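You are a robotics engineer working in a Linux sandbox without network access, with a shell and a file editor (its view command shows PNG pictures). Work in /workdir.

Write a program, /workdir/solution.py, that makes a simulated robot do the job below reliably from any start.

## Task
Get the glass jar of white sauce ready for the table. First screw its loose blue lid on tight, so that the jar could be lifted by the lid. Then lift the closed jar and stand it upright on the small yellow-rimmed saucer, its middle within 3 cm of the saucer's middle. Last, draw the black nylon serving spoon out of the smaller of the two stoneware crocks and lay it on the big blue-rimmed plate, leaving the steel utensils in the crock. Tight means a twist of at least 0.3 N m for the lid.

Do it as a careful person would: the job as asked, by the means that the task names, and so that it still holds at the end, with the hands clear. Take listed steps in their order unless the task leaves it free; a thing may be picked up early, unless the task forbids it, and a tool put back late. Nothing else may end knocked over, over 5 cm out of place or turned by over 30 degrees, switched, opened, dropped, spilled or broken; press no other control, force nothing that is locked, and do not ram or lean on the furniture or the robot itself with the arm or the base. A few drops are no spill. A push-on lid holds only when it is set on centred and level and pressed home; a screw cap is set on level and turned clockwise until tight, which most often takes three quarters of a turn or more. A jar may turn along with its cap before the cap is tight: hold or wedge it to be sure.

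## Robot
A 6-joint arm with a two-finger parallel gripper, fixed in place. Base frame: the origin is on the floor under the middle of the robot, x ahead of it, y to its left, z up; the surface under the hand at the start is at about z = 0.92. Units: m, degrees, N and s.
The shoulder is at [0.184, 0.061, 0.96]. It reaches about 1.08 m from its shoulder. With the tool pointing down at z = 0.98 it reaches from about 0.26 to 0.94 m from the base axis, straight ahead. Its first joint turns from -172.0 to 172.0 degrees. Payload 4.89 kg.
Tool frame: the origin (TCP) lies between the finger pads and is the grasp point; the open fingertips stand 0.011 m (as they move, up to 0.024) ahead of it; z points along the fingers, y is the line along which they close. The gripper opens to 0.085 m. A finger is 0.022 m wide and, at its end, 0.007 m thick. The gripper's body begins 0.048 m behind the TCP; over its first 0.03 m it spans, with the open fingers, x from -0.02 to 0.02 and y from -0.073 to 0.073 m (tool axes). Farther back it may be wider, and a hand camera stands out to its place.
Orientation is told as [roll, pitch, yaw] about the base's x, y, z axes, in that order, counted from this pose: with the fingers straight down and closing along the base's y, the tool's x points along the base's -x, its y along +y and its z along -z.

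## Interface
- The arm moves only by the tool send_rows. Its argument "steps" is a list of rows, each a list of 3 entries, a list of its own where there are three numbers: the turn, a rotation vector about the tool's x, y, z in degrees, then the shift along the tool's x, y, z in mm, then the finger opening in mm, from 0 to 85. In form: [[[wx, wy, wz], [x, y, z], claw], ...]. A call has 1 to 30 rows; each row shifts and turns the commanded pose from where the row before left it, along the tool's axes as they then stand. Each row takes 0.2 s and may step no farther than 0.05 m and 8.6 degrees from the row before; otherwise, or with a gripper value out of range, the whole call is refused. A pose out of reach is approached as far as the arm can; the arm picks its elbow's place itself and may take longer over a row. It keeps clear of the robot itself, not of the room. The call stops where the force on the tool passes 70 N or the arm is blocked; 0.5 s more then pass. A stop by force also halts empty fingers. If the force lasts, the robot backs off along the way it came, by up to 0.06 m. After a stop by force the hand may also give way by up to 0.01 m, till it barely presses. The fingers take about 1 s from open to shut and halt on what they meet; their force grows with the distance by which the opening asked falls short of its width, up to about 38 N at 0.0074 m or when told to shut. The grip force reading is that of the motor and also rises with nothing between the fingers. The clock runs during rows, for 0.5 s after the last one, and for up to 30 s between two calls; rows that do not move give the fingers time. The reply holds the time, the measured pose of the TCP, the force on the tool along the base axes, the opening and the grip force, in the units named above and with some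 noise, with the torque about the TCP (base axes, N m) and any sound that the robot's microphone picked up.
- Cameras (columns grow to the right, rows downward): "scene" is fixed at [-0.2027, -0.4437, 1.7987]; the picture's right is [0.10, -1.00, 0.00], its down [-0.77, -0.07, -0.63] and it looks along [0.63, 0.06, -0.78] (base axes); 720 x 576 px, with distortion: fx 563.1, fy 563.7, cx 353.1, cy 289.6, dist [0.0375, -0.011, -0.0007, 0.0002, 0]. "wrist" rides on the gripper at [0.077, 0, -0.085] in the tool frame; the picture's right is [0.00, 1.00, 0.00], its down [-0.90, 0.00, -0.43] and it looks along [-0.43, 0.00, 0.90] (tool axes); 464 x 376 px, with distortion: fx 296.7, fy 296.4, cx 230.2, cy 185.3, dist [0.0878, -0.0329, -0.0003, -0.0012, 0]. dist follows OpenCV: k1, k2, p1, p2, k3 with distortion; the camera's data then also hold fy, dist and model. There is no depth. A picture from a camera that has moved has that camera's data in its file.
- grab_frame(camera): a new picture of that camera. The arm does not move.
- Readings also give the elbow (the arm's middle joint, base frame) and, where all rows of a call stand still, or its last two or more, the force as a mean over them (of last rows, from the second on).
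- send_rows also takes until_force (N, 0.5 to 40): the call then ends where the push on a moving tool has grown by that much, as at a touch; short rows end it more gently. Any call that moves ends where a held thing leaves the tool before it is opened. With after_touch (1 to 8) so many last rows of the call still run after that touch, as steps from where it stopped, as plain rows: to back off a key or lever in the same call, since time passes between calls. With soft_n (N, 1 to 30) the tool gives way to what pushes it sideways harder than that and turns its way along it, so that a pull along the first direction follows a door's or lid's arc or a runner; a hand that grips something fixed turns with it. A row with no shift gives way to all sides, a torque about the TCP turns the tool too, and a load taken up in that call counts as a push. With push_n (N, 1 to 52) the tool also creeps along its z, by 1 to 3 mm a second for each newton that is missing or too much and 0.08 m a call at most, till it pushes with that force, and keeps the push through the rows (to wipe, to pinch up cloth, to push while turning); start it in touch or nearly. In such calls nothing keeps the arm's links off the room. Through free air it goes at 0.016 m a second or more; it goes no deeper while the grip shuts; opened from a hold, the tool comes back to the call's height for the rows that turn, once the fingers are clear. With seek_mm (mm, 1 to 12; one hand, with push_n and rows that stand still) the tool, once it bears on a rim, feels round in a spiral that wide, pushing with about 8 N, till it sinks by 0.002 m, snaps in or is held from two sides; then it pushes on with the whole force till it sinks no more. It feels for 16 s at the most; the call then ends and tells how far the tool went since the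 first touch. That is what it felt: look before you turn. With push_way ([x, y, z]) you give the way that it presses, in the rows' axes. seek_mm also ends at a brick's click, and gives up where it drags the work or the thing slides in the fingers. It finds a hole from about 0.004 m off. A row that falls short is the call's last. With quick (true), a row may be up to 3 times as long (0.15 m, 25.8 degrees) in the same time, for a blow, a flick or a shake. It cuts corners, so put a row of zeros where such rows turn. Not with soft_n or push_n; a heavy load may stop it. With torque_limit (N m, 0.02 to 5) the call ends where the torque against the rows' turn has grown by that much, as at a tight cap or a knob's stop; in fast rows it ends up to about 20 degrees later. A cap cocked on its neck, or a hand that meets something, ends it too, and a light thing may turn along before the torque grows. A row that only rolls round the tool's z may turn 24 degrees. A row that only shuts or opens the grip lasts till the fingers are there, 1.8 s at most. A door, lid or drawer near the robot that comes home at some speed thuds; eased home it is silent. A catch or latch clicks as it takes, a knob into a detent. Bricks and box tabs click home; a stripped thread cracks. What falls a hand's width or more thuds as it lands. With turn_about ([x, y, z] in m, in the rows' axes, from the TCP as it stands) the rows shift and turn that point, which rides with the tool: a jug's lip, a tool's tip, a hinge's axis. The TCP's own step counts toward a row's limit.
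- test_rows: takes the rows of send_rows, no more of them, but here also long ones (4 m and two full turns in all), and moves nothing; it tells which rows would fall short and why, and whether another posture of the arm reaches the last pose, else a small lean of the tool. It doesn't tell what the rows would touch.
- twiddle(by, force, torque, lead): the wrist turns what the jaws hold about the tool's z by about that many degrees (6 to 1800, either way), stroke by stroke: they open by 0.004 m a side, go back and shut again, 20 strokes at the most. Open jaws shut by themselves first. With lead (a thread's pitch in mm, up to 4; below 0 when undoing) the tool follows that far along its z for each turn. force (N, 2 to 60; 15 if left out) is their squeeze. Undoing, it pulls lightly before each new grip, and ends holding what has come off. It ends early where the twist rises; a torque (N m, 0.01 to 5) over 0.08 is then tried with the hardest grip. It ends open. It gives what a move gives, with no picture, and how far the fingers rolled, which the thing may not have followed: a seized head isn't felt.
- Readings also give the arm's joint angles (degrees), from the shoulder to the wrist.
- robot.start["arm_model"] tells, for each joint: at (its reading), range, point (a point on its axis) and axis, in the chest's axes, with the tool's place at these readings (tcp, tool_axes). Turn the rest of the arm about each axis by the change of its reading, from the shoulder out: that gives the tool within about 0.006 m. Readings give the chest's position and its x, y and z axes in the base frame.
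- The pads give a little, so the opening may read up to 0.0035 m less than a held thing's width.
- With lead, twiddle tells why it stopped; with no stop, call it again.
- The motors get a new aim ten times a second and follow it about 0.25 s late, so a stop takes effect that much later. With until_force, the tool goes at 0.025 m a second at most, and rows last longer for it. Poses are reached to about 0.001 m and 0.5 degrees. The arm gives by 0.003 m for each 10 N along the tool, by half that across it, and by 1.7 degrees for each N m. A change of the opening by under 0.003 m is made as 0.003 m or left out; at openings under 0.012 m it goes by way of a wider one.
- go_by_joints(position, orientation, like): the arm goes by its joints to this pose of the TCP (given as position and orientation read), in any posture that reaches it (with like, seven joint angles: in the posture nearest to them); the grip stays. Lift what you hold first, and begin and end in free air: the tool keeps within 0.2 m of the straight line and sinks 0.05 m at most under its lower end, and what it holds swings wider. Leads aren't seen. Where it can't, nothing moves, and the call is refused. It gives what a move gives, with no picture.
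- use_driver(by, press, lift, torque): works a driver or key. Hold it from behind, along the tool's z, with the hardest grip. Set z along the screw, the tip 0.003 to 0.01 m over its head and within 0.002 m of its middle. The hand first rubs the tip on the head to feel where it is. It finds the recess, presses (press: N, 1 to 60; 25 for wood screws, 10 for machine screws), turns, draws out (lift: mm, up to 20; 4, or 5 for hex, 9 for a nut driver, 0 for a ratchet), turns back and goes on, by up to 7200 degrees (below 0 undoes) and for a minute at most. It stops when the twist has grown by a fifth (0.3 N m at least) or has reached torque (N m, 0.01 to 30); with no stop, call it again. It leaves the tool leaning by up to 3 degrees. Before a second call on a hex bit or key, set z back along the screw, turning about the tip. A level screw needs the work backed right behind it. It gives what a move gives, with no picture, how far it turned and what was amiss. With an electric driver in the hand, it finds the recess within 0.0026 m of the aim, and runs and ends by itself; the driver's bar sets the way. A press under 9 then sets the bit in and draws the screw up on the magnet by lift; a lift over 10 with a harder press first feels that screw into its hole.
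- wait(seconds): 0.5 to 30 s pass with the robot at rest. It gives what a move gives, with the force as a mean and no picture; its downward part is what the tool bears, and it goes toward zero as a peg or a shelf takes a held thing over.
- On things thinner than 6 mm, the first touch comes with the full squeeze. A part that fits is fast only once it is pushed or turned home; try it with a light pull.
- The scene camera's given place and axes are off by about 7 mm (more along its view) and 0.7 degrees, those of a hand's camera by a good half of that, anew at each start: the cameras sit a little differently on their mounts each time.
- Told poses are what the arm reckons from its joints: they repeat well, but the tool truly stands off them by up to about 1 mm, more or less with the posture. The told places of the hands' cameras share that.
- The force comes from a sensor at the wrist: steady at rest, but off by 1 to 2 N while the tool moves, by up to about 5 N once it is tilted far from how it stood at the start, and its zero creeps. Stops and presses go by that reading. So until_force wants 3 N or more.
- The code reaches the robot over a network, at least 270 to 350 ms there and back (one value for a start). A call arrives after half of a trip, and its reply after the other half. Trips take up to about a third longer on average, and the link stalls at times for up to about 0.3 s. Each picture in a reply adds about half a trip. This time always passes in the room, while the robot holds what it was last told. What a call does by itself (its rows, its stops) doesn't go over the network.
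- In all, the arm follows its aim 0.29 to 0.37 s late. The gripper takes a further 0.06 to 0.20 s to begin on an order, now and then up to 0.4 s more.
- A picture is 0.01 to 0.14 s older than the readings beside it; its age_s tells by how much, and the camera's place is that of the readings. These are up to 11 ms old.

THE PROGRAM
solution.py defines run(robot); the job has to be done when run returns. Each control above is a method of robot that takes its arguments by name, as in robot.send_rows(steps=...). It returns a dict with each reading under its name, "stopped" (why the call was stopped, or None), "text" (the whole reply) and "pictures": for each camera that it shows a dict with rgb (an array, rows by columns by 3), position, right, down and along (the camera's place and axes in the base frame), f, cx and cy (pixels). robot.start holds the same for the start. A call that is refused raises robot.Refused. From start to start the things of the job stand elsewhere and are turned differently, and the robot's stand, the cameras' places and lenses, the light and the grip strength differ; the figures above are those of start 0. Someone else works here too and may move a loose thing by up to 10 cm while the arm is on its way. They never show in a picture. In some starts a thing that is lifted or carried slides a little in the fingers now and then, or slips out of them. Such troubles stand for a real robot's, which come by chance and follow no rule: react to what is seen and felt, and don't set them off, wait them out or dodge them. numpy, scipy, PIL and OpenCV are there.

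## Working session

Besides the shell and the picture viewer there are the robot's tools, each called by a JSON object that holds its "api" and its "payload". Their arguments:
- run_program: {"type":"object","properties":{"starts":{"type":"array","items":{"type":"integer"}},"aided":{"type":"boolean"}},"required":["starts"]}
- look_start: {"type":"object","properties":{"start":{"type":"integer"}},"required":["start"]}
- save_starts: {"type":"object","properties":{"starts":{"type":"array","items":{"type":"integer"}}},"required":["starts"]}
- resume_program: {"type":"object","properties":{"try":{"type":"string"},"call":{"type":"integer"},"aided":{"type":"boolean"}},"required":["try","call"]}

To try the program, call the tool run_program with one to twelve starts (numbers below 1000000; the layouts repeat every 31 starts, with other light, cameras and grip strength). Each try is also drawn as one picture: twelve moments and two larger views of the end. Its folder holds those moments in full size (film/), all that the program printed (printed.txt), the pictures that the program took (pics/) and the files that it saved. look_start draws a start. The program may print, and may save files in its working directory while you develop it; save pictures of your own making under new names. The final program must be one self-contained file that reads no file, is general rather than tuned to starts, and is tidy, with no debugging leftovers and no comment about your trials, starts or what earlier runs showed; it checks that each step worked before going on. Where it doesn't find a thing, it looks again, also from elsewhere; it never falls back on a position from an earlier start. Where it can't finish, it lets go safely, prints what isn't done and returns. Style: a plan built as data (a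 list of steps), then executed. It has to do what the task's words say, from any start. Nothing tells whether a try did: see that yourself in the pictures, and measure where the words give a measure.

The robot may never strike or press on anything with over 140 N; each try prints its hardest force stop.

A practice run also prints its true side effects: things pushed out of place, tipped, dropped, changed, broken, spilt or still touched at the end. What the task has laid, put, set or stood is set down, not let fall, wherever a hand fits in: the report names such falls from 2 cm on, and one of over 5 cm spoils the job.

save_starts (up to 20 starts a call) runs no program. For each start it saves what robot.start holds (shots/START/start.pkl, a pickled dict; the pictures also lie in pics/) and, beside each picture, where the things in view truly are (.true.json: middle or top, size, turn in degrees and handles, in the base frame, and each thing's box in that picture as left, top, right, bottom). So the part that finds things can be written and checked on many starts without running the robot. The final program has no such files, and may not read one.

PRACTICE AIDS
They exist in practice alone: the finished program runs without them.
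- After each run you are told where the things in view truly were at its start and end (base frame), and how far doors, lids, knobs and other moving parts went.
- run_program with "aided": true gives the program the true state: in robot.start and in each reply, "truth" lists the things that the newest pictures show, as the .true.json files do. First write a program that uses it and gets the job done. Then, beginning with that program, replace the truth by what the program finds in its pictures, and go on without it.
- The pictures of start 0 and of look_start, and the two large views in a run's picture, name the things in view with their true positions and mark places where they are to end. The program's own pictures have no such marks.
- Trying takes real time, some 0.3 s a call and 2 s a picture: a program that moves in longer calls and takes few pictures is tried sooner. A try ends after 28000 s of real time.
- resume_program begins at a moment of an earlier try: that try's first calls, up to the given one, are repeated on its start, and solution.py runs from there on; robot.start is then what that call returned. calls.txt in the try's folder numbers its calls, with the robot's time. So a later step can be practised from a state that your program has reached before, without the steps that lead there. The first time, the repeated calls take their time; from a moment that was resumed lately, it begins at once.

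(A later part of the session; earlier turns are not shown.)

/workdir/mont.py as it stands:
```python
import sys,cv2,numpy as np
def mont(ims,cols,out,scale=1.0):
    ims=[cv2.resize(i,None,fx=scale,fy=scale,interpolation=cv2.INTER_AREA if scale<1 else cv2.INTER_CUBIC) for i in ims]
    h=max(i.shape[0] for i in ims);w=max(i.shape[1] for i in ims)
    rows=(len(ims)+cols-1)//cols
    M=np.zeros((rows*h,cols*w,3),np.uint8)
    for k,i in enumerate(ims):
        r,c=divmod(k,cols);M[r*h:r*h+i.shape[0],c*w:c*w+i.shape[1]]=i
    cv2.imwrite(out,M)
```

View /workdir/v/m0.png

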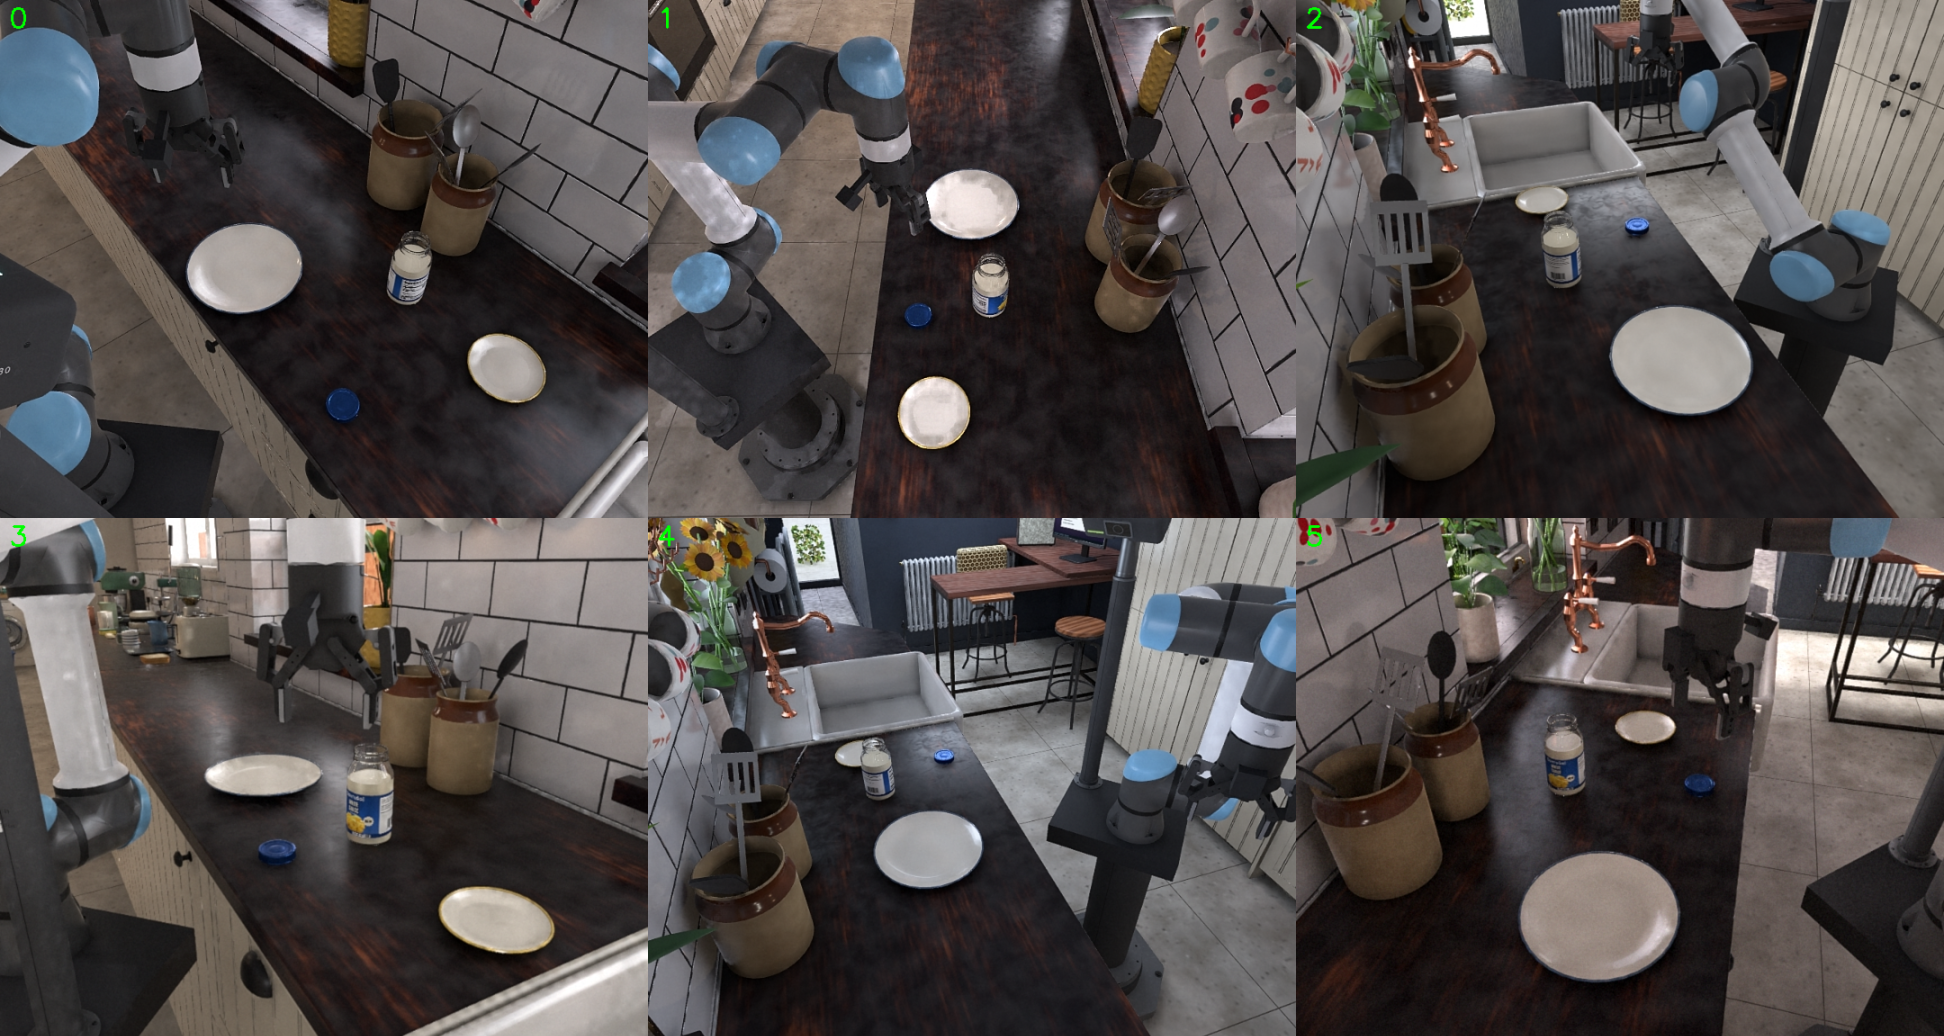

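View /workdir/v/m1.png

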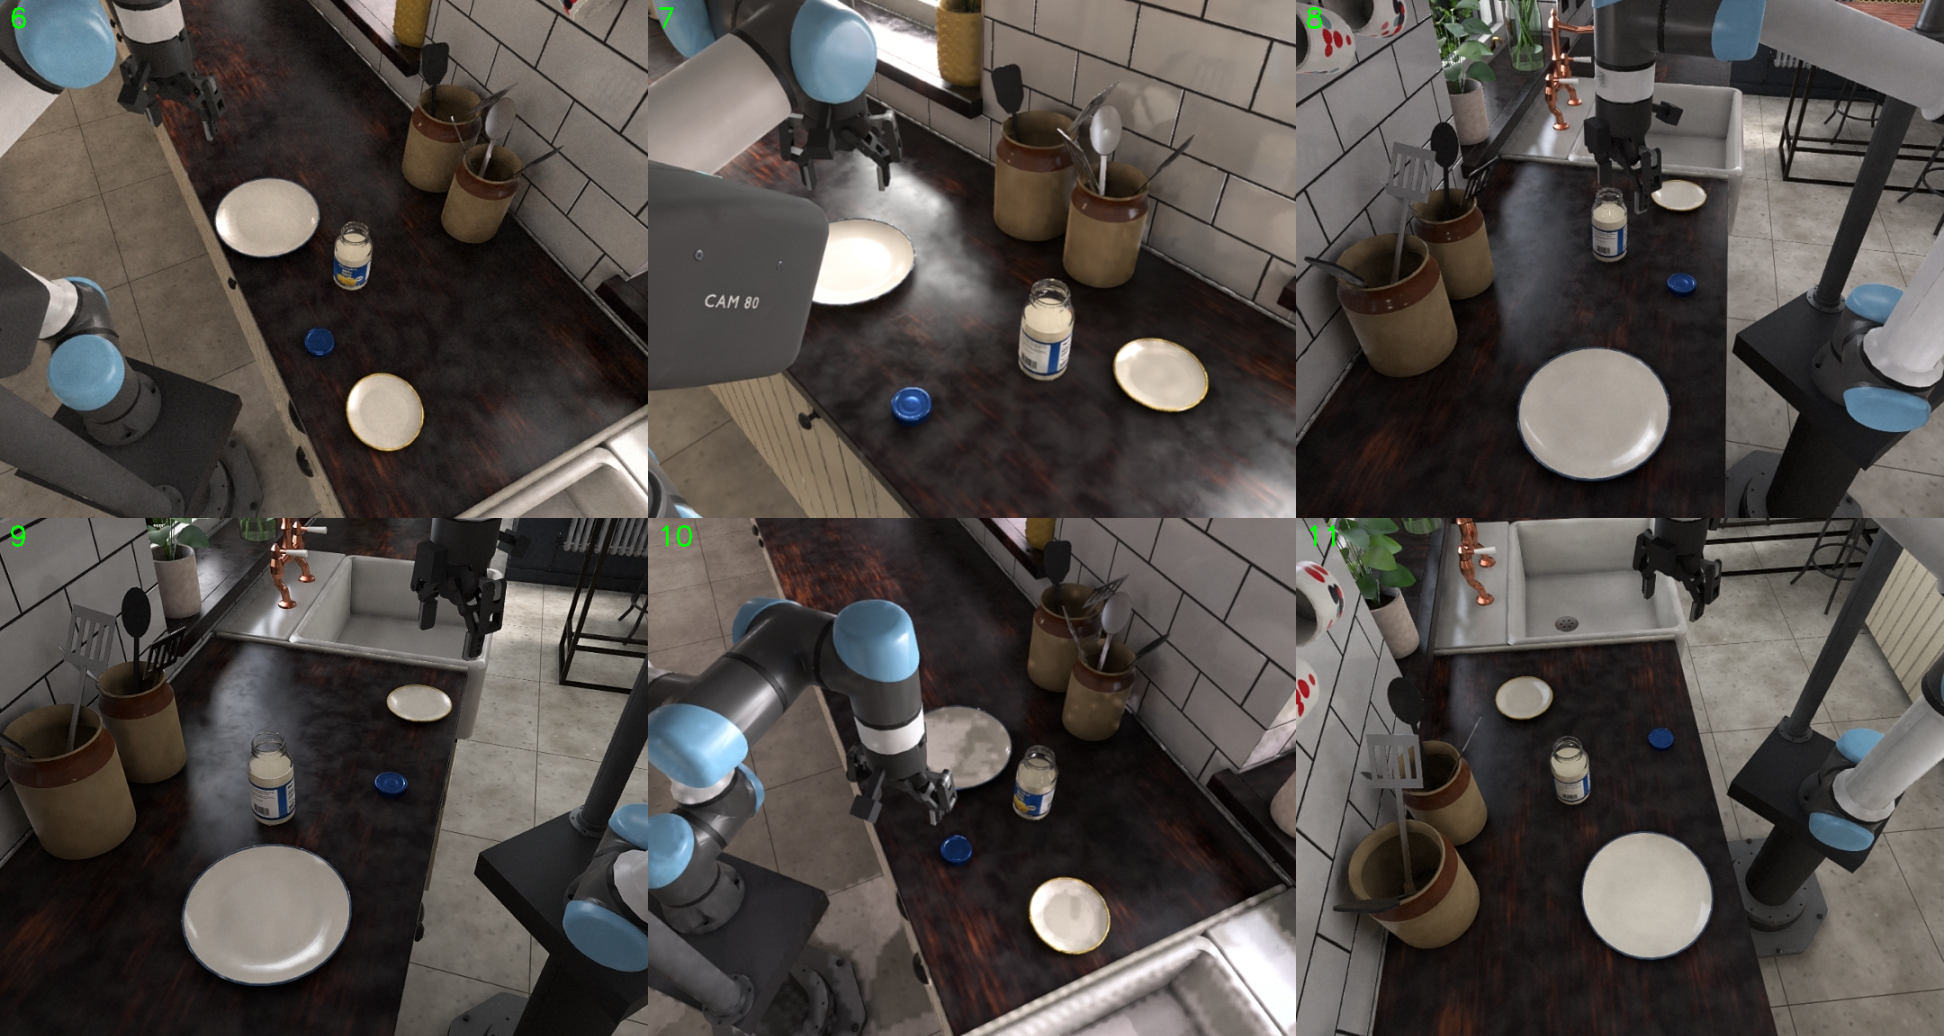

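View /workdir/v/m2.png

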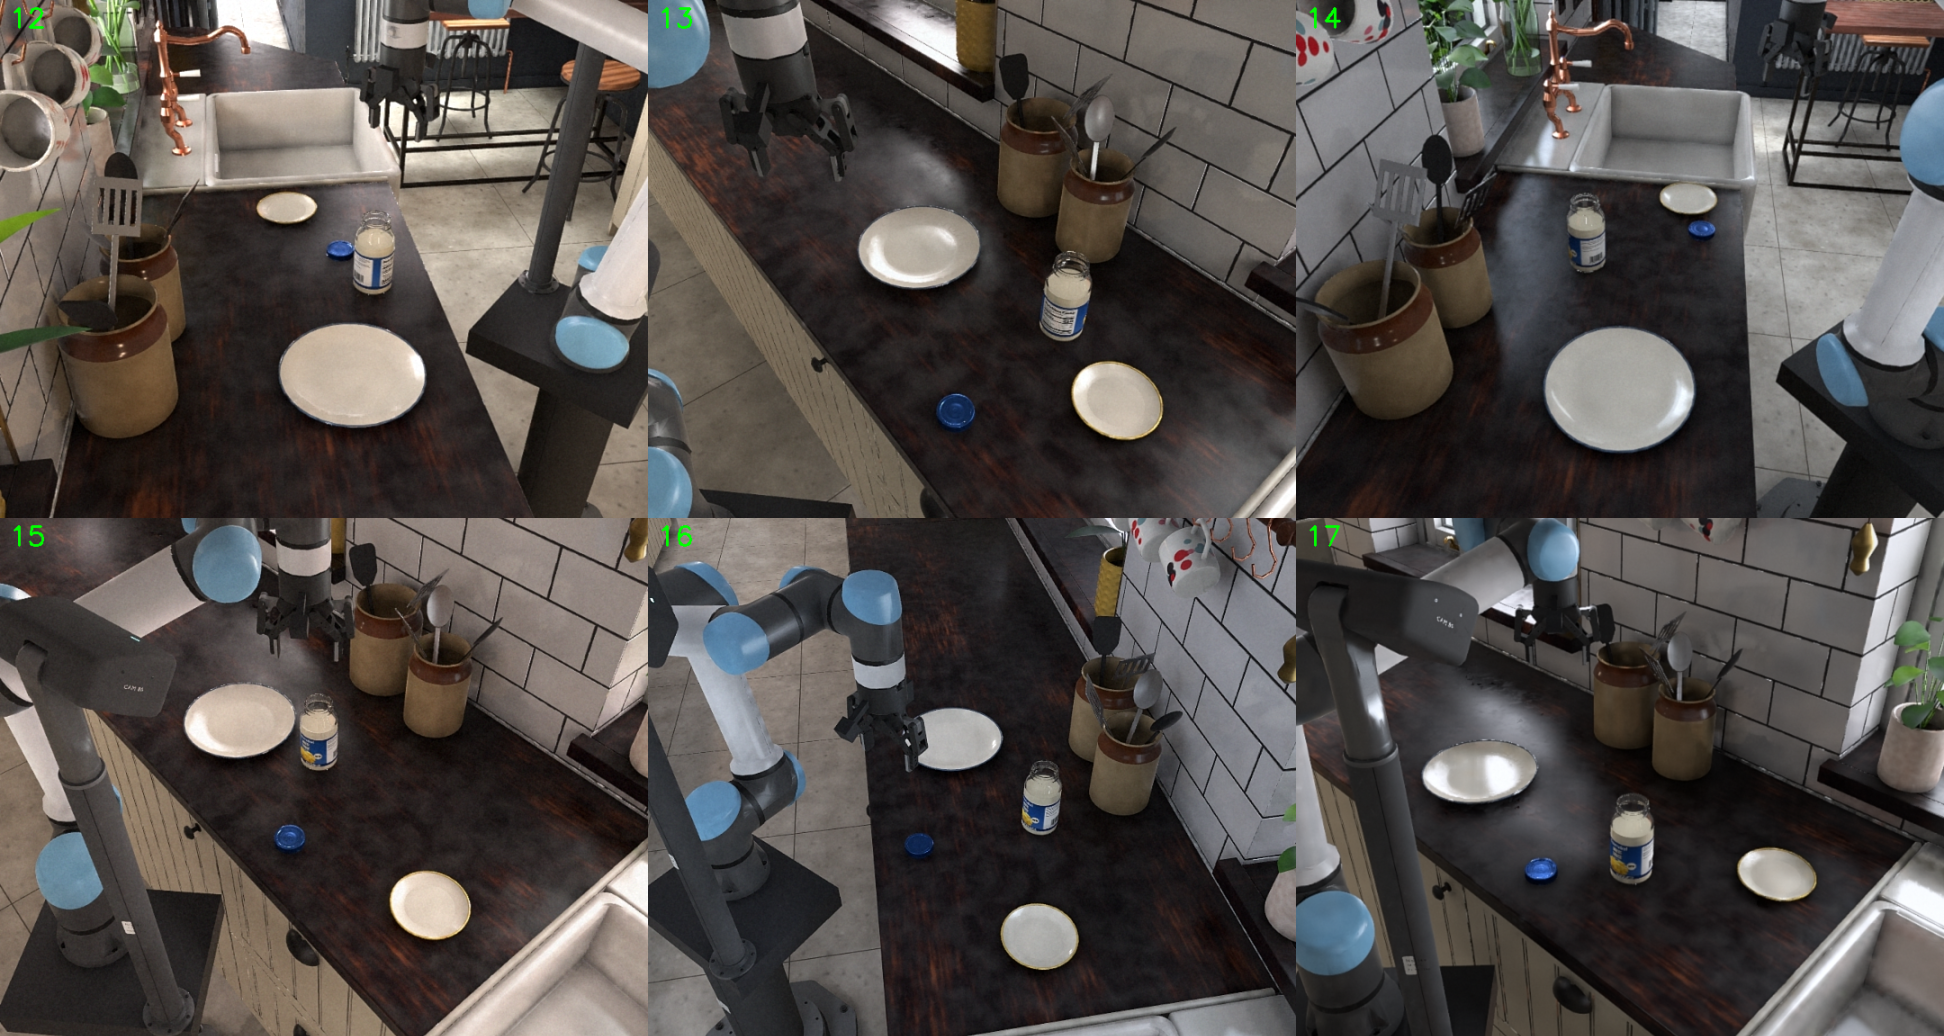

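```bash
cd /workdir; cat > lib0.py <<'E'
import numpy as np, cv2
from scipy.spatial.transform import Rotation as Rot
R0=np.diag([-1.,1.,-1.])
def unit(v):
    v=np.asarray(v,float);return v/np.linalg.norm(v)
def pose(r): return np.array(r['position']),Rot.from_euler('xyz',r['orientation'],degrees=True).as_matrix()@R0
def down(yaw): return Rot.from_euler('z',yaw,degrees=True).as_matrix()@R0
def frame(z,xh):
    z=unit(z);x=unit(np.asarray(xh,float)-z*np.dot(xh,z));return np.column_stack([x,np.cross(z,x),z])
CAMP=np.array([0.077,0,-0.085]);CAMR=np.column_stack([[0,1,0],[-0.9035,0,-0.4287],[-0.4287,0,0.9035]])
def look(campos,target,up):
    a=unit(np.asarray(target)-campos);d=-np.asarray(up,float);d=unit(d-a*(d@a));C=np.column_stack([np.cross(d,a),d,a])
    R=C@CAMR.T;R=Rot.from_matrix(R).as_matrix();return np.asarray(campos)-R@CAMP,R
class Arm:
    def __init__(s,robot):
        s.robot=robot;s.r=robot.start;s.claw=85;s.p,s.R=pose(s.r)
    def rows(s,p,R,step=0.04,turn=8,claw=None):
        if claw is not None:s.claw=claw
        p0,R0_=s.p,s.R
        w=Rot.from_matrix(R0_.T@R).as_rotvec()
        n=int(max(1,np.ceil(np.linalg.norm(p-p0)/step),np.ceil(np.degrees(np.linalg.norm(w))/turn)))
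        out=[]
        for i in range(n):
            Ri=R0_@Rot.from_rotvec(w*i/n).as_matrix()
            out.append([list(map(float,np.degrees(w)/n)),list(map(float,Ri.T@(p-p0)/n*1000)),float(s.claw)])
        return out
    def send(s,rows,**k):
        for i in range(0,len(rows),30):
            s.r=s.robot.send_rows(steps=rows[i:i+30],**k)
            if s.r['stopped']:print('STOP',s.r['stopped']);break
        s.p,s.R=pose(s.r);return s.r
    def go(s,p,R,step=0.04,turn=8,claw=None,**k):
        p=np.asarray(p,float)
        r=s.send(s.rows(p,R,step,turn,claw),**k)
        print('go err',np.round((s.p-p)*1000,1),round(np.degrees(Rot.from_matrix(R.T@s.R).magnitude()),2),r['joint angles'] if 'joint angles' in r else '', 't',r['time'])
        return r
E
cat lib0.py > solution.py; cat >> solution.py <<'E'
def run(robot):
    a=Arm(robot)
    print(robot.start.keys()); print(robot.start['truth'])
    T={}
    for t in robot.start['truth']: T.setdefault(t['name'],t)
    sp=np.array(T['serving spoon']['centre']); ax=np.array([-0.302,-0.360,0.883])
    n=unit([1,-1,0]); u=unit([1,1,0])
    r=a.go(a.p+[0,0,0.05],a.R); print(r['text']); print(r.keys(), r['pictures'].keys())
    tgt=sp+ax*0.08
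    # camera above the tool
    R=down(135); a.go(np.array([0.35,-0.35,1.33]),R)
    for off,h,d in [(0,0.15,0.35),(0,0.08,0.22),(-0.15,0.1,0.2),(0.12,0.12,0.24),(-0.22,0.12,0.12)]:
        p,R=look(tgt-n*d+u*off+[0,0,h],tgt,[0,0,1])
        print(p,R[:,2])
        a.go(p,R); r=robot.grab_frame(camera='wrist'); 
    print(r['text'],r.keys())
    robot.grab_frame(camera='scene')
E
```

```text
(no output)
```

```bash
cd /workdir; sed -i 's/R=down(135)/R=down(-45)/; s/tgt,\[0,0,1\])/tgt,[0,0,-1])/' solution.py; sed -i 's/\[(0,0.15,0.35),(0,0.08,0.22),(-0.15,0.1,0.2),(0.12,0.12,0.24),(-0.22,0.12,0.12)\]/[(0,0.15,0.35),(0,0.06,0.27),(-0.15,0.08,0.24),(-0.25,0.08,0.18),(0.15,0.1,0.28)]/' solution.py
```

```text
(no output)
```

{"api": "run_program", "payload": {"starts": [17], "aided": true}}

```text
start 17: the program ran to its end; ended at 17 s after 13 calls; force stops 0; side effects: none; picture: runs/002_start17/film.png
truly, at the start (base frame, m): jar of pasta sauce middle [0.269, -0.463, 0.999], turned -136.0 degrees; saucer middle [0.243, -0.724, 0.929], turned -150.0 degrees; serving spoon middle [0.614, -0.626, 1.077], turned -130.0 degrees; dinner plate middle [0.585, -0.151, 0.932], turned 135.0 degrees; slotted turner middle [0.6, -0.576, 1.073], turned 117.0 degrees; serving spoon middle [0.647, -0.585, 1.064], turned -1.0 degrees; slotted turner middle [0.743, -0.512, 1.092], turned -149.0 degrees; lid middle [0.267, -0.299, 0.927], turned 135.0 degrees; poppy mug middle [0.649, -0.626, 1.473], turned -135.0 degrees; spatula middle [0.784, -0.449, 1.07], turned 29.0 degrees; poppy mug middle [0.753, -0.52, 1.473], turned -133.0 degrees; small stoneware crock middle [0.624, -0.595, 1.016], turned 135.0 degrees; big stoneware crock middle [0.769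, -0.479, 1.023], turned 135.0 degrees
truly, at the end (base frame, m): jar of pasta sauce middle [0.269, -0.463, 0.999], turned -136.0 degrees; saucer middle [0.243, -0.724, 0.929], turned -150.0 degrees; serving spoon middle [0.614, -0.626, 1.077], turned -130.0 degrees; dinner plate middle [0.585, -0.151, 0.932], turned 135.0 degrees; slotted turner middle [0.6, -0.576, 1.073], turned 117.0 degrees; serving spoon middle [0.647, -0.585, 1.064], turned -1.0 degrees; slotted turner middle [0.743, -0.512, 1.092], turned -149.0 degrees; small stoneware crock middle [0.624, -0.595, 1.016], turned 135.0 degrees; poppy mug middle [0.649, -0.626, 1.473], turned -135.0 degrees; spatula middle [0.784, -0.449, 1.07], turned 29.0 degrees; poppy mug middle [0.753, -0.52, 1.473], turned -133.0 degrees; big stoneware crock middle [0.769, -0.479, 1.023], turned 135.0 degrees; coral pattern mug middle [0.864, -0.411, 1.473], turned -134.0 degrees; lid middle [0.267, -0.299, 0.927], turned 135.0 degrees; blind cord pull middle [0.474, -0.849, 1.462], turned to 0.0 degrees (shut -1.0, open 40.0)
truly, parts that move: blind cord pull turns from -1 (shut) to 40 (open) degrees: 0 at the start, 0 to 0 on the way, 0 at the end
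entre': [0.649, -0.626, 1.473], 'size': [0.117, 0.076, 0.088], 'yaw': -135.0, 'tilt': 68, 'foot_top_z': [1.402, 1.544], 'handles': [[0.637, -0.638, 1.523]]}, {'name': 'spatula', 'centre': [0.784, -0.449, 1.07], 'size': [0.32, 0.066, 0.009], 'yaw': 29.0, 'tilt': 62, 'foot_top_z': [0.925, 1.214], 'handles': [[0.743, -0.472, 0.982]]}, {'name': 'poppy mug', 'centre': [0.753, -0.52, 1.473], 'size': [0.117, 0.076, 0.088], 'yaw': -133.0, 'tilt': 69, 'foot_top_z': [1.402, 1.544], 'handles': [[0.743, -0.531, 1.523]]}, {'name': 'small stoneware crock', 'centre': [0.624, -0.595, 1.016], 'size': [0.132, 0.132, 0.191], 'yaw': 135.0, 'tilt': 0, 'foot_top_z': [0.92, 1.111]}, {'name': 'big stoneware crock', 'centre': [0.769, -0.479, 1.023], 'size': [0.16, 0.16, 0.206], 'yaw': 135.0, 'tilt': 0, 'foot_top_z': [0.92, 1.126]}]
go err [ 0.4 -0.2  0. ] 0.1 [-56.0, 6.0, 0.0, 57.7, 63.7, 90.0, -56.0] t 1.2
time: 1.2
position: [0.4482, -0.3366, 1.315]
orientation: [-0.1, 0.0, 0.0]
force: [0.3, -0.4, -0.2]
ft_torque: [0.05, 0.07, -0.01]
gripper_width: 0.0851
grasp_force: 0.1
joint angles: [-56.0, 6.0, 0.0, 57.7, 63.7, 90.0, -56.0]
elbow: [0.09, -0.033, 1.3831]
joints allow a turn about the tool's z of: [230.0, -120.0]
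chest position: [0.0001, 0.0001, 0.9602]
chest axes: [[1.0, 0.0, 0.0], [0.0, 1.0, 0.0], [0.0, 0.0, 1.0]]
dict_keys(['stopped', 'text', 'time', 'position', 'orientation', 'force', 'ft_torque', 'gripper_width', 'grasp_force', 'joint angles', 'elbow', "joints allow a turn about the tool's z of", 'chest position', 'chest axes', 'truth', 'pictures']) dict_keys([])
go err [-0.3  0.3 -0.4] 0.2 [-67.6, -1.4, 0.0, 62.8, 61.4, 89.8, -22.6] t 3.4
[ 0.42294442 -0.48790442  1.28483664] [ 0.46778126 -0.46778126 -0.74990759]
go err [-0.1  0.4  0.7] 0.33 [-73.6, -5.4, 0.0, 92.0, 124.0, 71.6, -22.5] t 5.6
[ 0.47979579 -0.54475579  1.2161601 ] [ 0.55787124 -0.55787124 -0.61445859]
go err [-0.2 -0.9 -0.1] 0.27 [-70.8, 4.8, 0.0, 99.3, 153.3, 70.0, -16.7] t 7.7
[ 0.42580495 -0.61694576  1.22965223] [ 0.73350949 -0.16927142 -0.65826364]
go err [-0.6 -0.6 -0.5] 0.33 [-84.7, 14.2, 0.0, 78.5, 112.9, 44.3, -62.9] t 10.2
[ 0.39889898 -0.68588342  1.23210566] [ 0.75673976  0.12319019 -0.64200398]
go err [ 1.1  0.1 -0.3] 0.26 [-88.2, 34.6, 0.0, 41.6, 67.2, 40.5, -101.9] t 12.6
[ 0.53110408 -0.46051965  1.24626754] [ 0.21213275 -0.70166988 -0.68019047]
go err [-0.   0.6  0.8] 0.17 [-49.9, 4.3, 0.0, 92.0, 141.0, 106.9, 16.5] t 16.3
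taken dict_keys(['stopped', 'text', 'taken', 'truth', 'pictures'])
```

```bash
cd /workdir; ls runs/002_start17 runs/002_start17/*/; cat runs/002_start17/calls.txt; python3 -c "
from mont import *
import glob
f=sorted(glob.glob('runs/002_start17/pics/*wrist.png'))
print(f)
mont([cv2.imread(x)[::-1,::-1] for x in f[-5:]],3,'v/a.png',1.4)"
```

```text
runs/002_start17:
calls.txt
film
film.png
pics
printed.txt
solution.py

runs/002_start17/film/:
00_0s.png
01_0s.png
02_6s.png
03_6s.png
04_6s.png
05_13s.png
06_13s.png
07_17s.png
08_17s.png
09_17s.png
10_17s.png
11_17s.png

runs/002_start17/pics/:
000_scene.json
000_scene.png
000_wrist.json
000_wrist.png
005_wrist.json
005_wrist.png
007_wrist.json
007_wrist.png
009_wrist.json
009_wrist.png
012_wrist.json
012_wrist.png
014_wrist.json
014_wrist.png
015_scene.json
015_scene.png
1 1.2 s send_rows
2 3.4 s send_rows
3 5.6 s send_rows
4 6.0 s grab_frame
5 7.7 s send_rows
6 8.0 s grab_frame
7 10.2 s send_rows
8 10.5 s grab_frame
9 12.6 s send_rows
10 12.9 s grab_frame
11 16.3 s send_rows
12 16.6 s grab_frame
13 17.1 s grab_frame
['runs/002_start17/pics/000_wrist.png', 'runs/002_start17/pics/005_wrist.png', 'runs/002_start17/pics/007_wrist.png', 'runs/002_start17/pics/009_wrist.png', 'runs/002_start17/pics/012_wrist.png', 'runs/002_start17/pics/014_wrist.png']
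```

View /workdir/v/a.png

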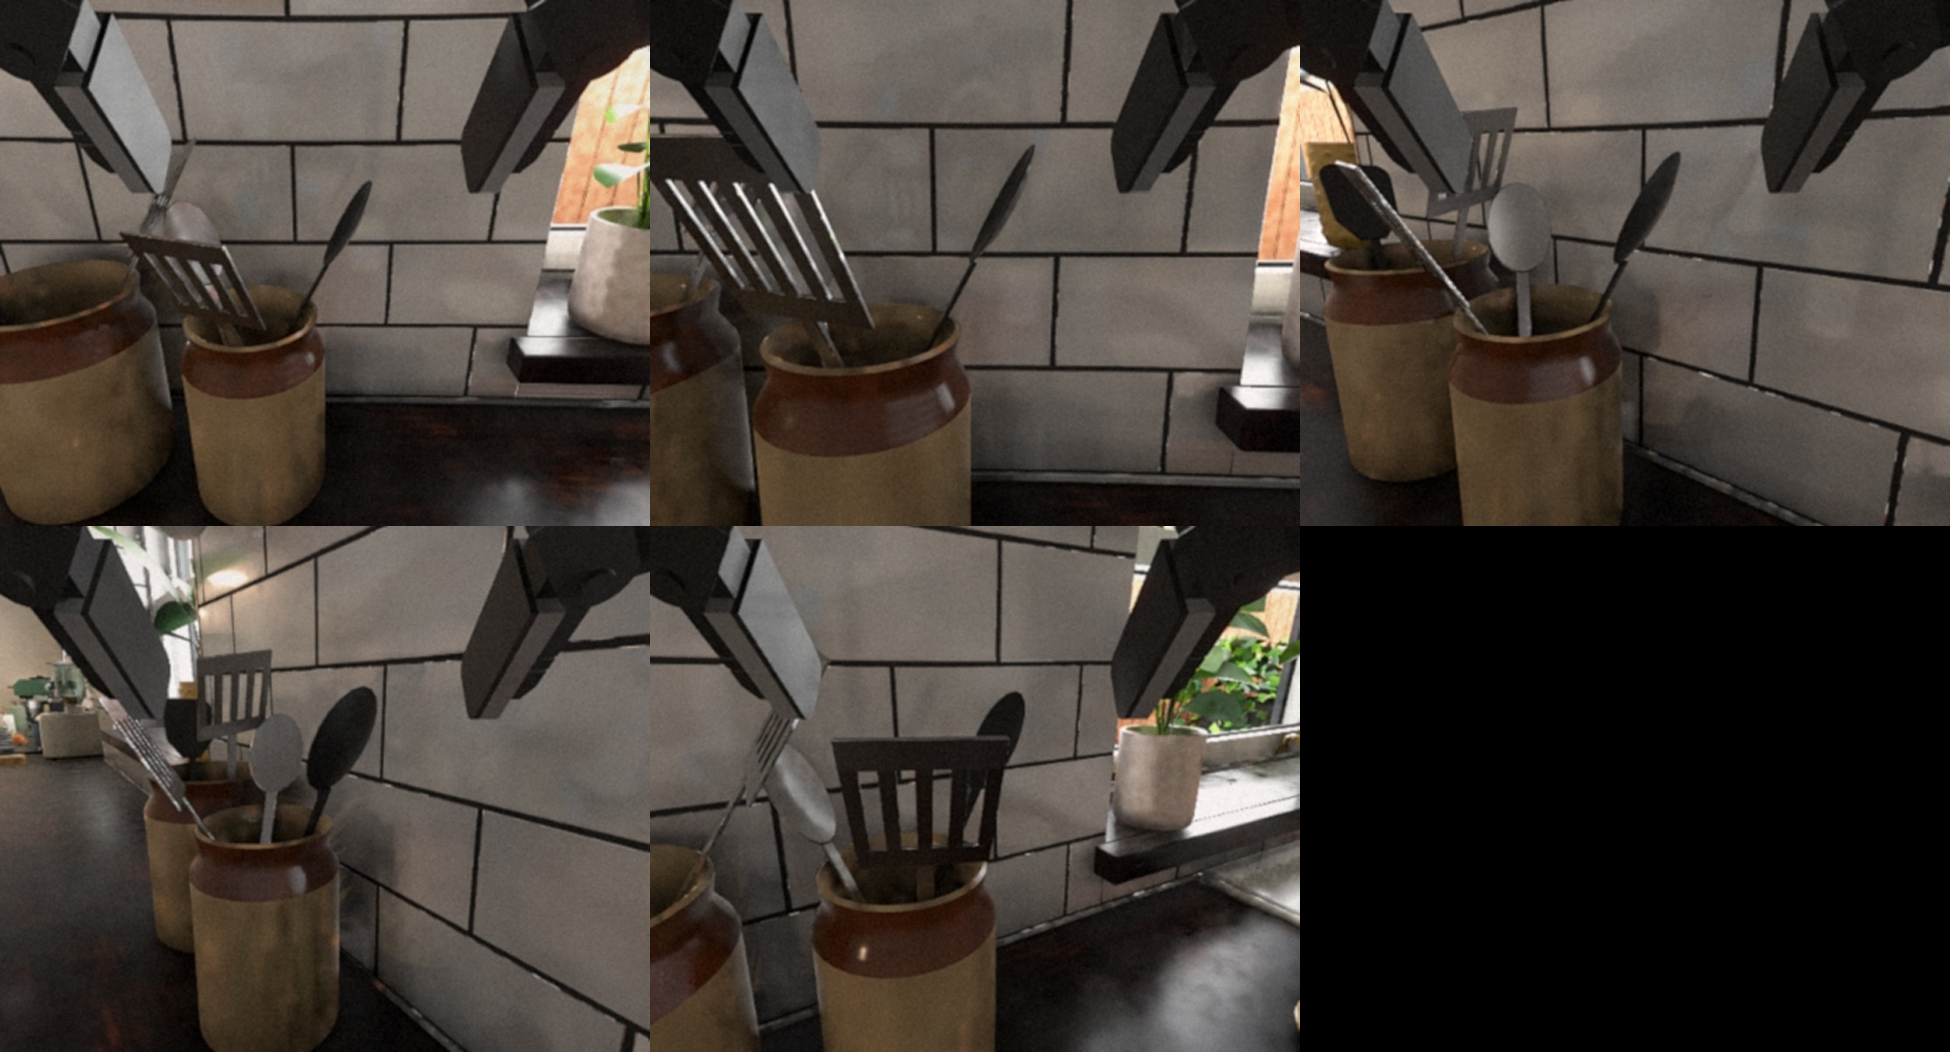

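View /workdir/runs/002_start17/film.png

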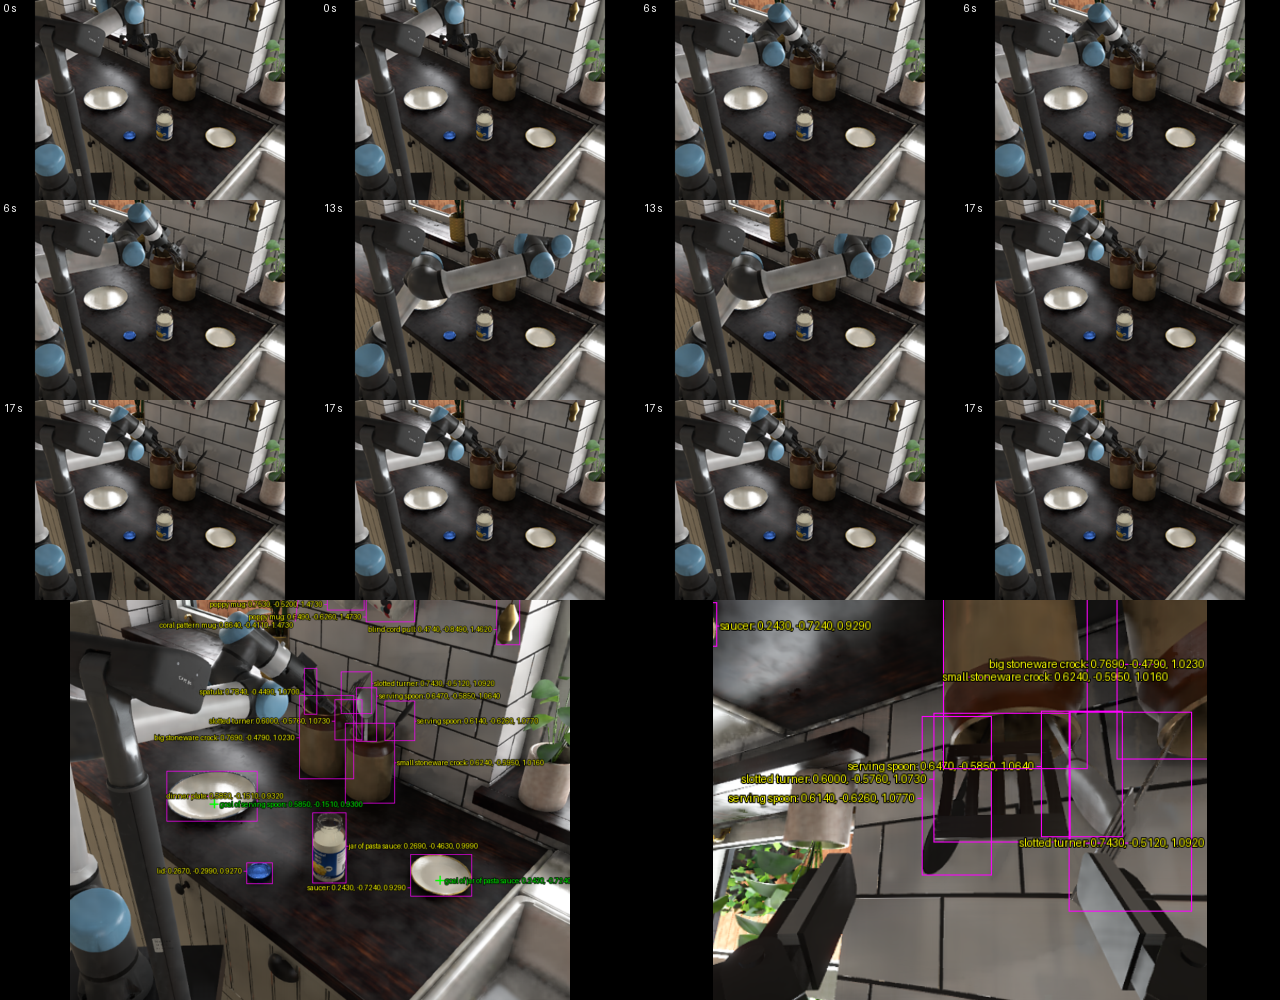

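```bash
cd /workdir; cat > geo.py <<'E'
import numpy as np, cv2, json, pickle
from lib0 import *
def loadpic(path):
    d=json.load(open(path.replace('.png','.json')))
    d={k:(np.array(v) if isinstance(v,list) else v) for k,v in d.items()}
    d['rgb']=cv2.imread(path)[:,:,::-1].copy();return d
def Kd(c): return np.array([[c['f'],0,c['cx']],[0,c['fy'],c['cy']],[0,0,1]]),np.array(c['dist'],float)
def CR(c): return np.column_stack([c['right'],c['down'],c['along']])
def proj(c,P):
    P=np.atleast_2d(P);K,D=Kd(c);X=(P-c['position'])@CR(c)
    return cv2.projectPoints(X.astype(float),np.zeros(3),np.zeros(3),K,D)[0][:,0]
def ray(c,px):
    K,D=Kd(c);q=cv2.undistortPoints(np.array(px,float).reshape(-1,1,2),K,D)[:,0]
    return np.column_stack([q,np.ones(len(q))])@CR(c).T
def tri(obs):
    A=np.zeros((3,3));b=np.zeros(3)
    for c,px in obs:
        d=unit(ray(c,px)[0]);M=np.eye(3)-np.outer(d,d);A+=M;b+=M@c['position']
    return np.linalg.solve(A,b)
class Kin:
    def __init__(s,start):
        m=start['arm_model'];s.m=m;s.o=np.array(start['chest position']);s.at=np.array(m['at']);s.rng=np.array(m['range'])
        s.pt=np.array(m['point'])+s.o;s.ax=np.array(m['axis']);s.tcp=np.array(m['tcp'])+s.o;s.R=np.array(m['tool_axes']).T
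    def fk(s,q):
        R=np.eye(3);t=np.zeros(3);P=[];A=[]
        for i in range(7):
            p=R@s.pt[i]+t;a=R@s.ax[i];P.append(p);A.append(a)
            Q=Rot.from_rotvec(a*np.radians(q[i]-s.at[i])).as_matrix();R=Q@R;t=Q@(t-p)+p
        return R@s.tcp+t,R@s.R,np.array(P),np.array(A)
    def ik(s,p,R,q):
        q=np.array(q,float)
        for it in range(100):
            p1,R1,P,A=s.fk(q);e=np.r_[p-p1,0.3*Rot.from_matrix(R@R1.T).as_rotvec()]
            if np.linalg.norm(e)<2e-4:return q,True
            J=np.vstack([np.cross(A,p1-P).T,0.3*A.T]);dq=J.T@np.linalg.solve(J@J.T+1e-4*np.eye(6),e)
            q+=np.degrees(dq)/max(1,np.abs(dq).max()/0.2)
        return q,False
E
python3 -c "
from geo import *
D='runs/002_start17/pics/'
c=[loadpic(D+f'{i:03d}_wrist.png') for i in (5,7,9,12,14)]
C=np.array([0.624,-0.595,0]);L=np.array([[1,1,0],[1,-1,0],[0,0,2**.5]])/2**.5
def px(k,x,y):
    x=(x-650*(k%3))/1.4;y=(y-526*(k//3))/1.4
    return c[k],[463.3-x,375.3-y]
print('wall junction',L@(tri([px(0,294,146),px(1,932,127),px(2,1643,131)])-C))
print('spoon top',L@(tri([px(0,369,182),px(1,1032,145),px(2,1676,152),px(3,366,687),px(4,1016,691)])-C))
print('spoon neck',L@(tri([px(0,325,265),px(1,973,263),px(2,1621,262),px(3,323,790)])-C))
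print('turner TL',L@(tri([px(0,218,233),px(4,1009,736)])-C))
print('turner BL',L@(tri([px(0,264,331),px(1,873,328),px(4,996,862)])-C))
st=pickle.load(open('shots/17/start.pkl','rb'));k=Kin(st)
a=np.array([-0.302,-0.360,0.883]);w=unit(np.cross([0,0,1],a));w*=np.sign(w[0]);m=np.cross(w,a);m*=np.sign(m[2]);print(w,m)
for sp in ([0.614,-0.626,1.077],[0.685,-0.696,1.077],[0.72,-0.661,1.077],[0.579,-0.661,1.077]):
  for g in (15,35):
   for b in (0,20):
    for side in (1,-1):
      g_,b_=np.radians([g,b]);z=np.cos(g_)*(np.cos(b_)*w+np.sin(b_)*m)-np.sin(g_)*a
      R=frame(z,side*a);out=[]
      for s in (0.075,0.305):
        q,ok=k.ik(np.array(sp)+a*s-0.012*z,R,[-60,10,0,80,140,80,0 if side<0 else -150]);out.append((np.round(q[[0,1,3,4,5,6]]).astype(int).tolist(),ok,round(k.fk(q)[2][4][2],2)))
      print(sp[:2],g,b,side,*out)
"
python3 -c "
from mont import *
a=cv2.imread('runs/002_start17/pics/012_wrist.png')[::-1,::-1][100:260,150:310]
b=cv2.imread('runs/002_start17/pics/007_wrist.png')[::-1,::-1][95:255,160:320]
c=cv2.imread('shots/1/pics/000_scene.png')[130:290,180:340]
d=cv2.imread('shots/16/pics/000_scene.png')[140:300,170:330]
mont([a,b,c,d],4,'v/a.png',3)"
```

```text
wall junction [-0.03153387  0.10207502  1.24191229]
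spoon top [-0.10157053  0.02159439  1.22388886]
spoon neck [-0.06441272  0.01509608  1.14919718]
turner TL [-0.00671834 -0.1174101   1.22073085]
turner BL [-0.02261979 -0.08392826  1.14150174]
[ 0.76612394 -0.64269286  0.        ] [0.56749779 0.67648744 0.46989786]
[0.614, -0.626] 15 0 1 ([-71, 34, 88, 196, 53, -161], True, np.float64(1.11)) ([-79, 30, 62, 164, 45, -165], True, np.float64(1.31))
[0.614, -0.626] 15 0 -1 ([-71, 34, 88, 196, 53, 19], True, np.float64(1.11)) ([-79, 30, 62, 164, 45, 15], True, np.float64(1.31))
[0.614, -0.626] 15 20 1 ([-76, 43, 79, 204, 30, -161], True, np.float64(1.06)) ([-83, 41, 51, 171, 23, -164], True, np.float64(1.27))
[0.614, -0.626] 15 20 -1 ([-76, 43, 79, 204, 30, 19], True, np.float64(1.06)) ([-83, 41, 51, 171, 23, 16], True, np.float64(1.27))
[0.614, -0.626] 35 0 1 ([-72, 29, 80, 157, 49, -178], True, np.float64(1.2)) ([-79, 34, 42, 118, 43, -186], True, np.float64(1.41))
[0.614, -0.626] 35 0 -1 ([-72, 29, 80, 157, 49, 2], True, np.float64(1.2)) ([-79, 34, 42, 118, 43, -6], True, np.float64(1.41))
[0.614, -0.626] 35 20 1 ([-76, 34, 76, 151, 30, -197], True, np.float64(1.17)) ([-83, 39, 36, 105, 26, -209], True, np.float64(1.39))
[0.614, -0.626] 35 20 -1 ([-76, 34, 76, 151, 30, -17], True, np.float64(1.17)) ([-83, 39, 36, 105, 26, -29], True, np.float64(1.39))
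[0.685, -0.696] 15 0 1 ([-67, 46, 66, 187, 57, -160], True, np.float64(1.11)) ([-75, 48, 32, 153, 50, -163], True, np.float64(1.31))
[0.685, -0.696] 15 0 -1 ([-67, 46, 66, 187, 57, 20], True, np.float64(1.11)) ([-75, 48, 32, 153, 50, 17], True, np.float64(1.31))
[0.685, -0.696] 15 20 1 ([-72, 56, 54, 193, 34, -160], True, np.float64(1.06)) ([-78, 65, 7, 153, 28, -162], False, np.float64(1.26))
[0.685, -0.696] 15 20 -1 ([-72, 56, 54, 192, 34, 20], True, np.float64(1.06)) ([-78, 65, 7, 152, 28, 18], False, np.float64(1.26))
[0.685, -0.696] 35 0 1 ([-68, 44, 57, 150, 51, -175], True, np.float64(1.2)) ([-75, 63, -10, 100, 46, -180], False, np.float64(1.39))
[0.685, -0.696] 35 0 -1 ([-68, 44, 57, 150, 51, 5], True, np.float64(1.2)) ([-75, 64, -11, 101, 46, 0], False, np.float64(1.38))
[0.685, -0.696] 35 20 1 ([-72, 49, 51, 146, 32, -191], True, np.float64(1.17)) ([-79, 61, -1, 102, 28, -197], False, np.float64(1.36))
[0.685, -0.696] 35 20 -1 ([-72, 49, 51, 146, 32, -11], True, np.float64(1.17)) ([-78, 62, -3, 99, 28, -19], False, np.float64(1.36))
[0.72, -0.661] 15 0 1 ([-63, 45, 68, 188, 60, -159], True, np.float64(1.1)) ([-71, 45, 38, 156, 53, -161], True, np.float64(1.31))
[0.72, -0.661] 15 0 -1 ([-63, 45, 68, 188, 60, 21], True, np.float64(1.1)) ([-71, 45, 38, 156, 53, 19], True, np.float64(1.31))
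[0.72, -0.661] 15 20 1 ([-68, 54, 57, 195, 38, -159], True, np.float64(1.06)) ([-75, 60, 17, 158, 31, -161], True, np.float64(1.27))
[0.72, -0.661] 15 20 -1 ([-68, 54, 57, 195, 38, 21], True, np.float64(1.06)) ([-75, 60, 17, 158, 31, 19], True, np.float64(1.27))
[0.72, -0.661] 35 0 1 ([-65, 43, 59, 153, 54, -172], True, np.float64(1.19)) ([-72, 61, -6, 103, 48, -178], False, np.float64(1.39))
[0.72, -0.661] 35 0 -1 ([-65, 43, 59, 153, 54, 8], True, np.float64(1.19)) ([-72, 57, 1, 107, 48, 2], False, np.float64(1.39))
[0.72, -0.661] 35 20 1 ([-69, 48, 54, 151, 35, -187], True, np.float64(1.16)) ([-75, 61, -1, 103, 30, -195], False, np.float64(1.36))
[0.72, -0.661] 35 20 -1 ([-69, 48, 54, 151, 35, -7], True, np.float64(1.16)) ([-75, 62, -4, 101, 30, -15], False, np.float64(1.36))
[0.579, -0.661] 15 0 1 ([-75, 35, 86, 194, 49, -163], True, np.float64(1.11)) ([-83, 33, 57, 161, 42, -166], True, np.float64(1.31))
[0.579, -0.661] 15 0 -1 ([-75, 35, 86, 194, 49, 17], True, np.float64(1.11)) ([-83, 33, 57, 161, 42, 14], True, np.float64(1.31))
[0.579, -0.661] 15 20 1 ([-79, 45, 75, 201, 26, -162], True, np.float64(1.06)) ([-86, 45, 44, 167, 20, -165], True, np.float64(1.27))
[0.579, -0.661] 15 20 -1 ([-79, 45, 75, 201, 26, 18], True, np.float64(1.06)) ([-86, 45, 44, 167, 20, 15], True, np.float64(1.27))
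[0.579, -0.661] 35 0 1 ([-76, 31, 78, 154, 46, -182], True, np.float64(1.2)) ([-83, 38, 35, 113, 41, -189], True, np.float64(1.41))
[0.579, -0.661] 35 0 -1 ([-76, 31, 78, 154, 46, -2], True, np.float64(1.2)) ([-83, 38, 35, 113, 41, -9], True, np.float64(1.41))
[0.579, -0.661] 35 20 1 ([-79, 36, 73, 144, 27, -203], True, np.float64(1.18)) ([-86, 45, 24, 93, 24, -215], True, np.float64(1.4))
[0.579, -0.661] 35 20 -1 ([-79, 36, 73, 144, 27, -23], True, np.float64(1.18)) ([-86, 45, 24, 94, 24, -35], True, np.float64(1.4))
```

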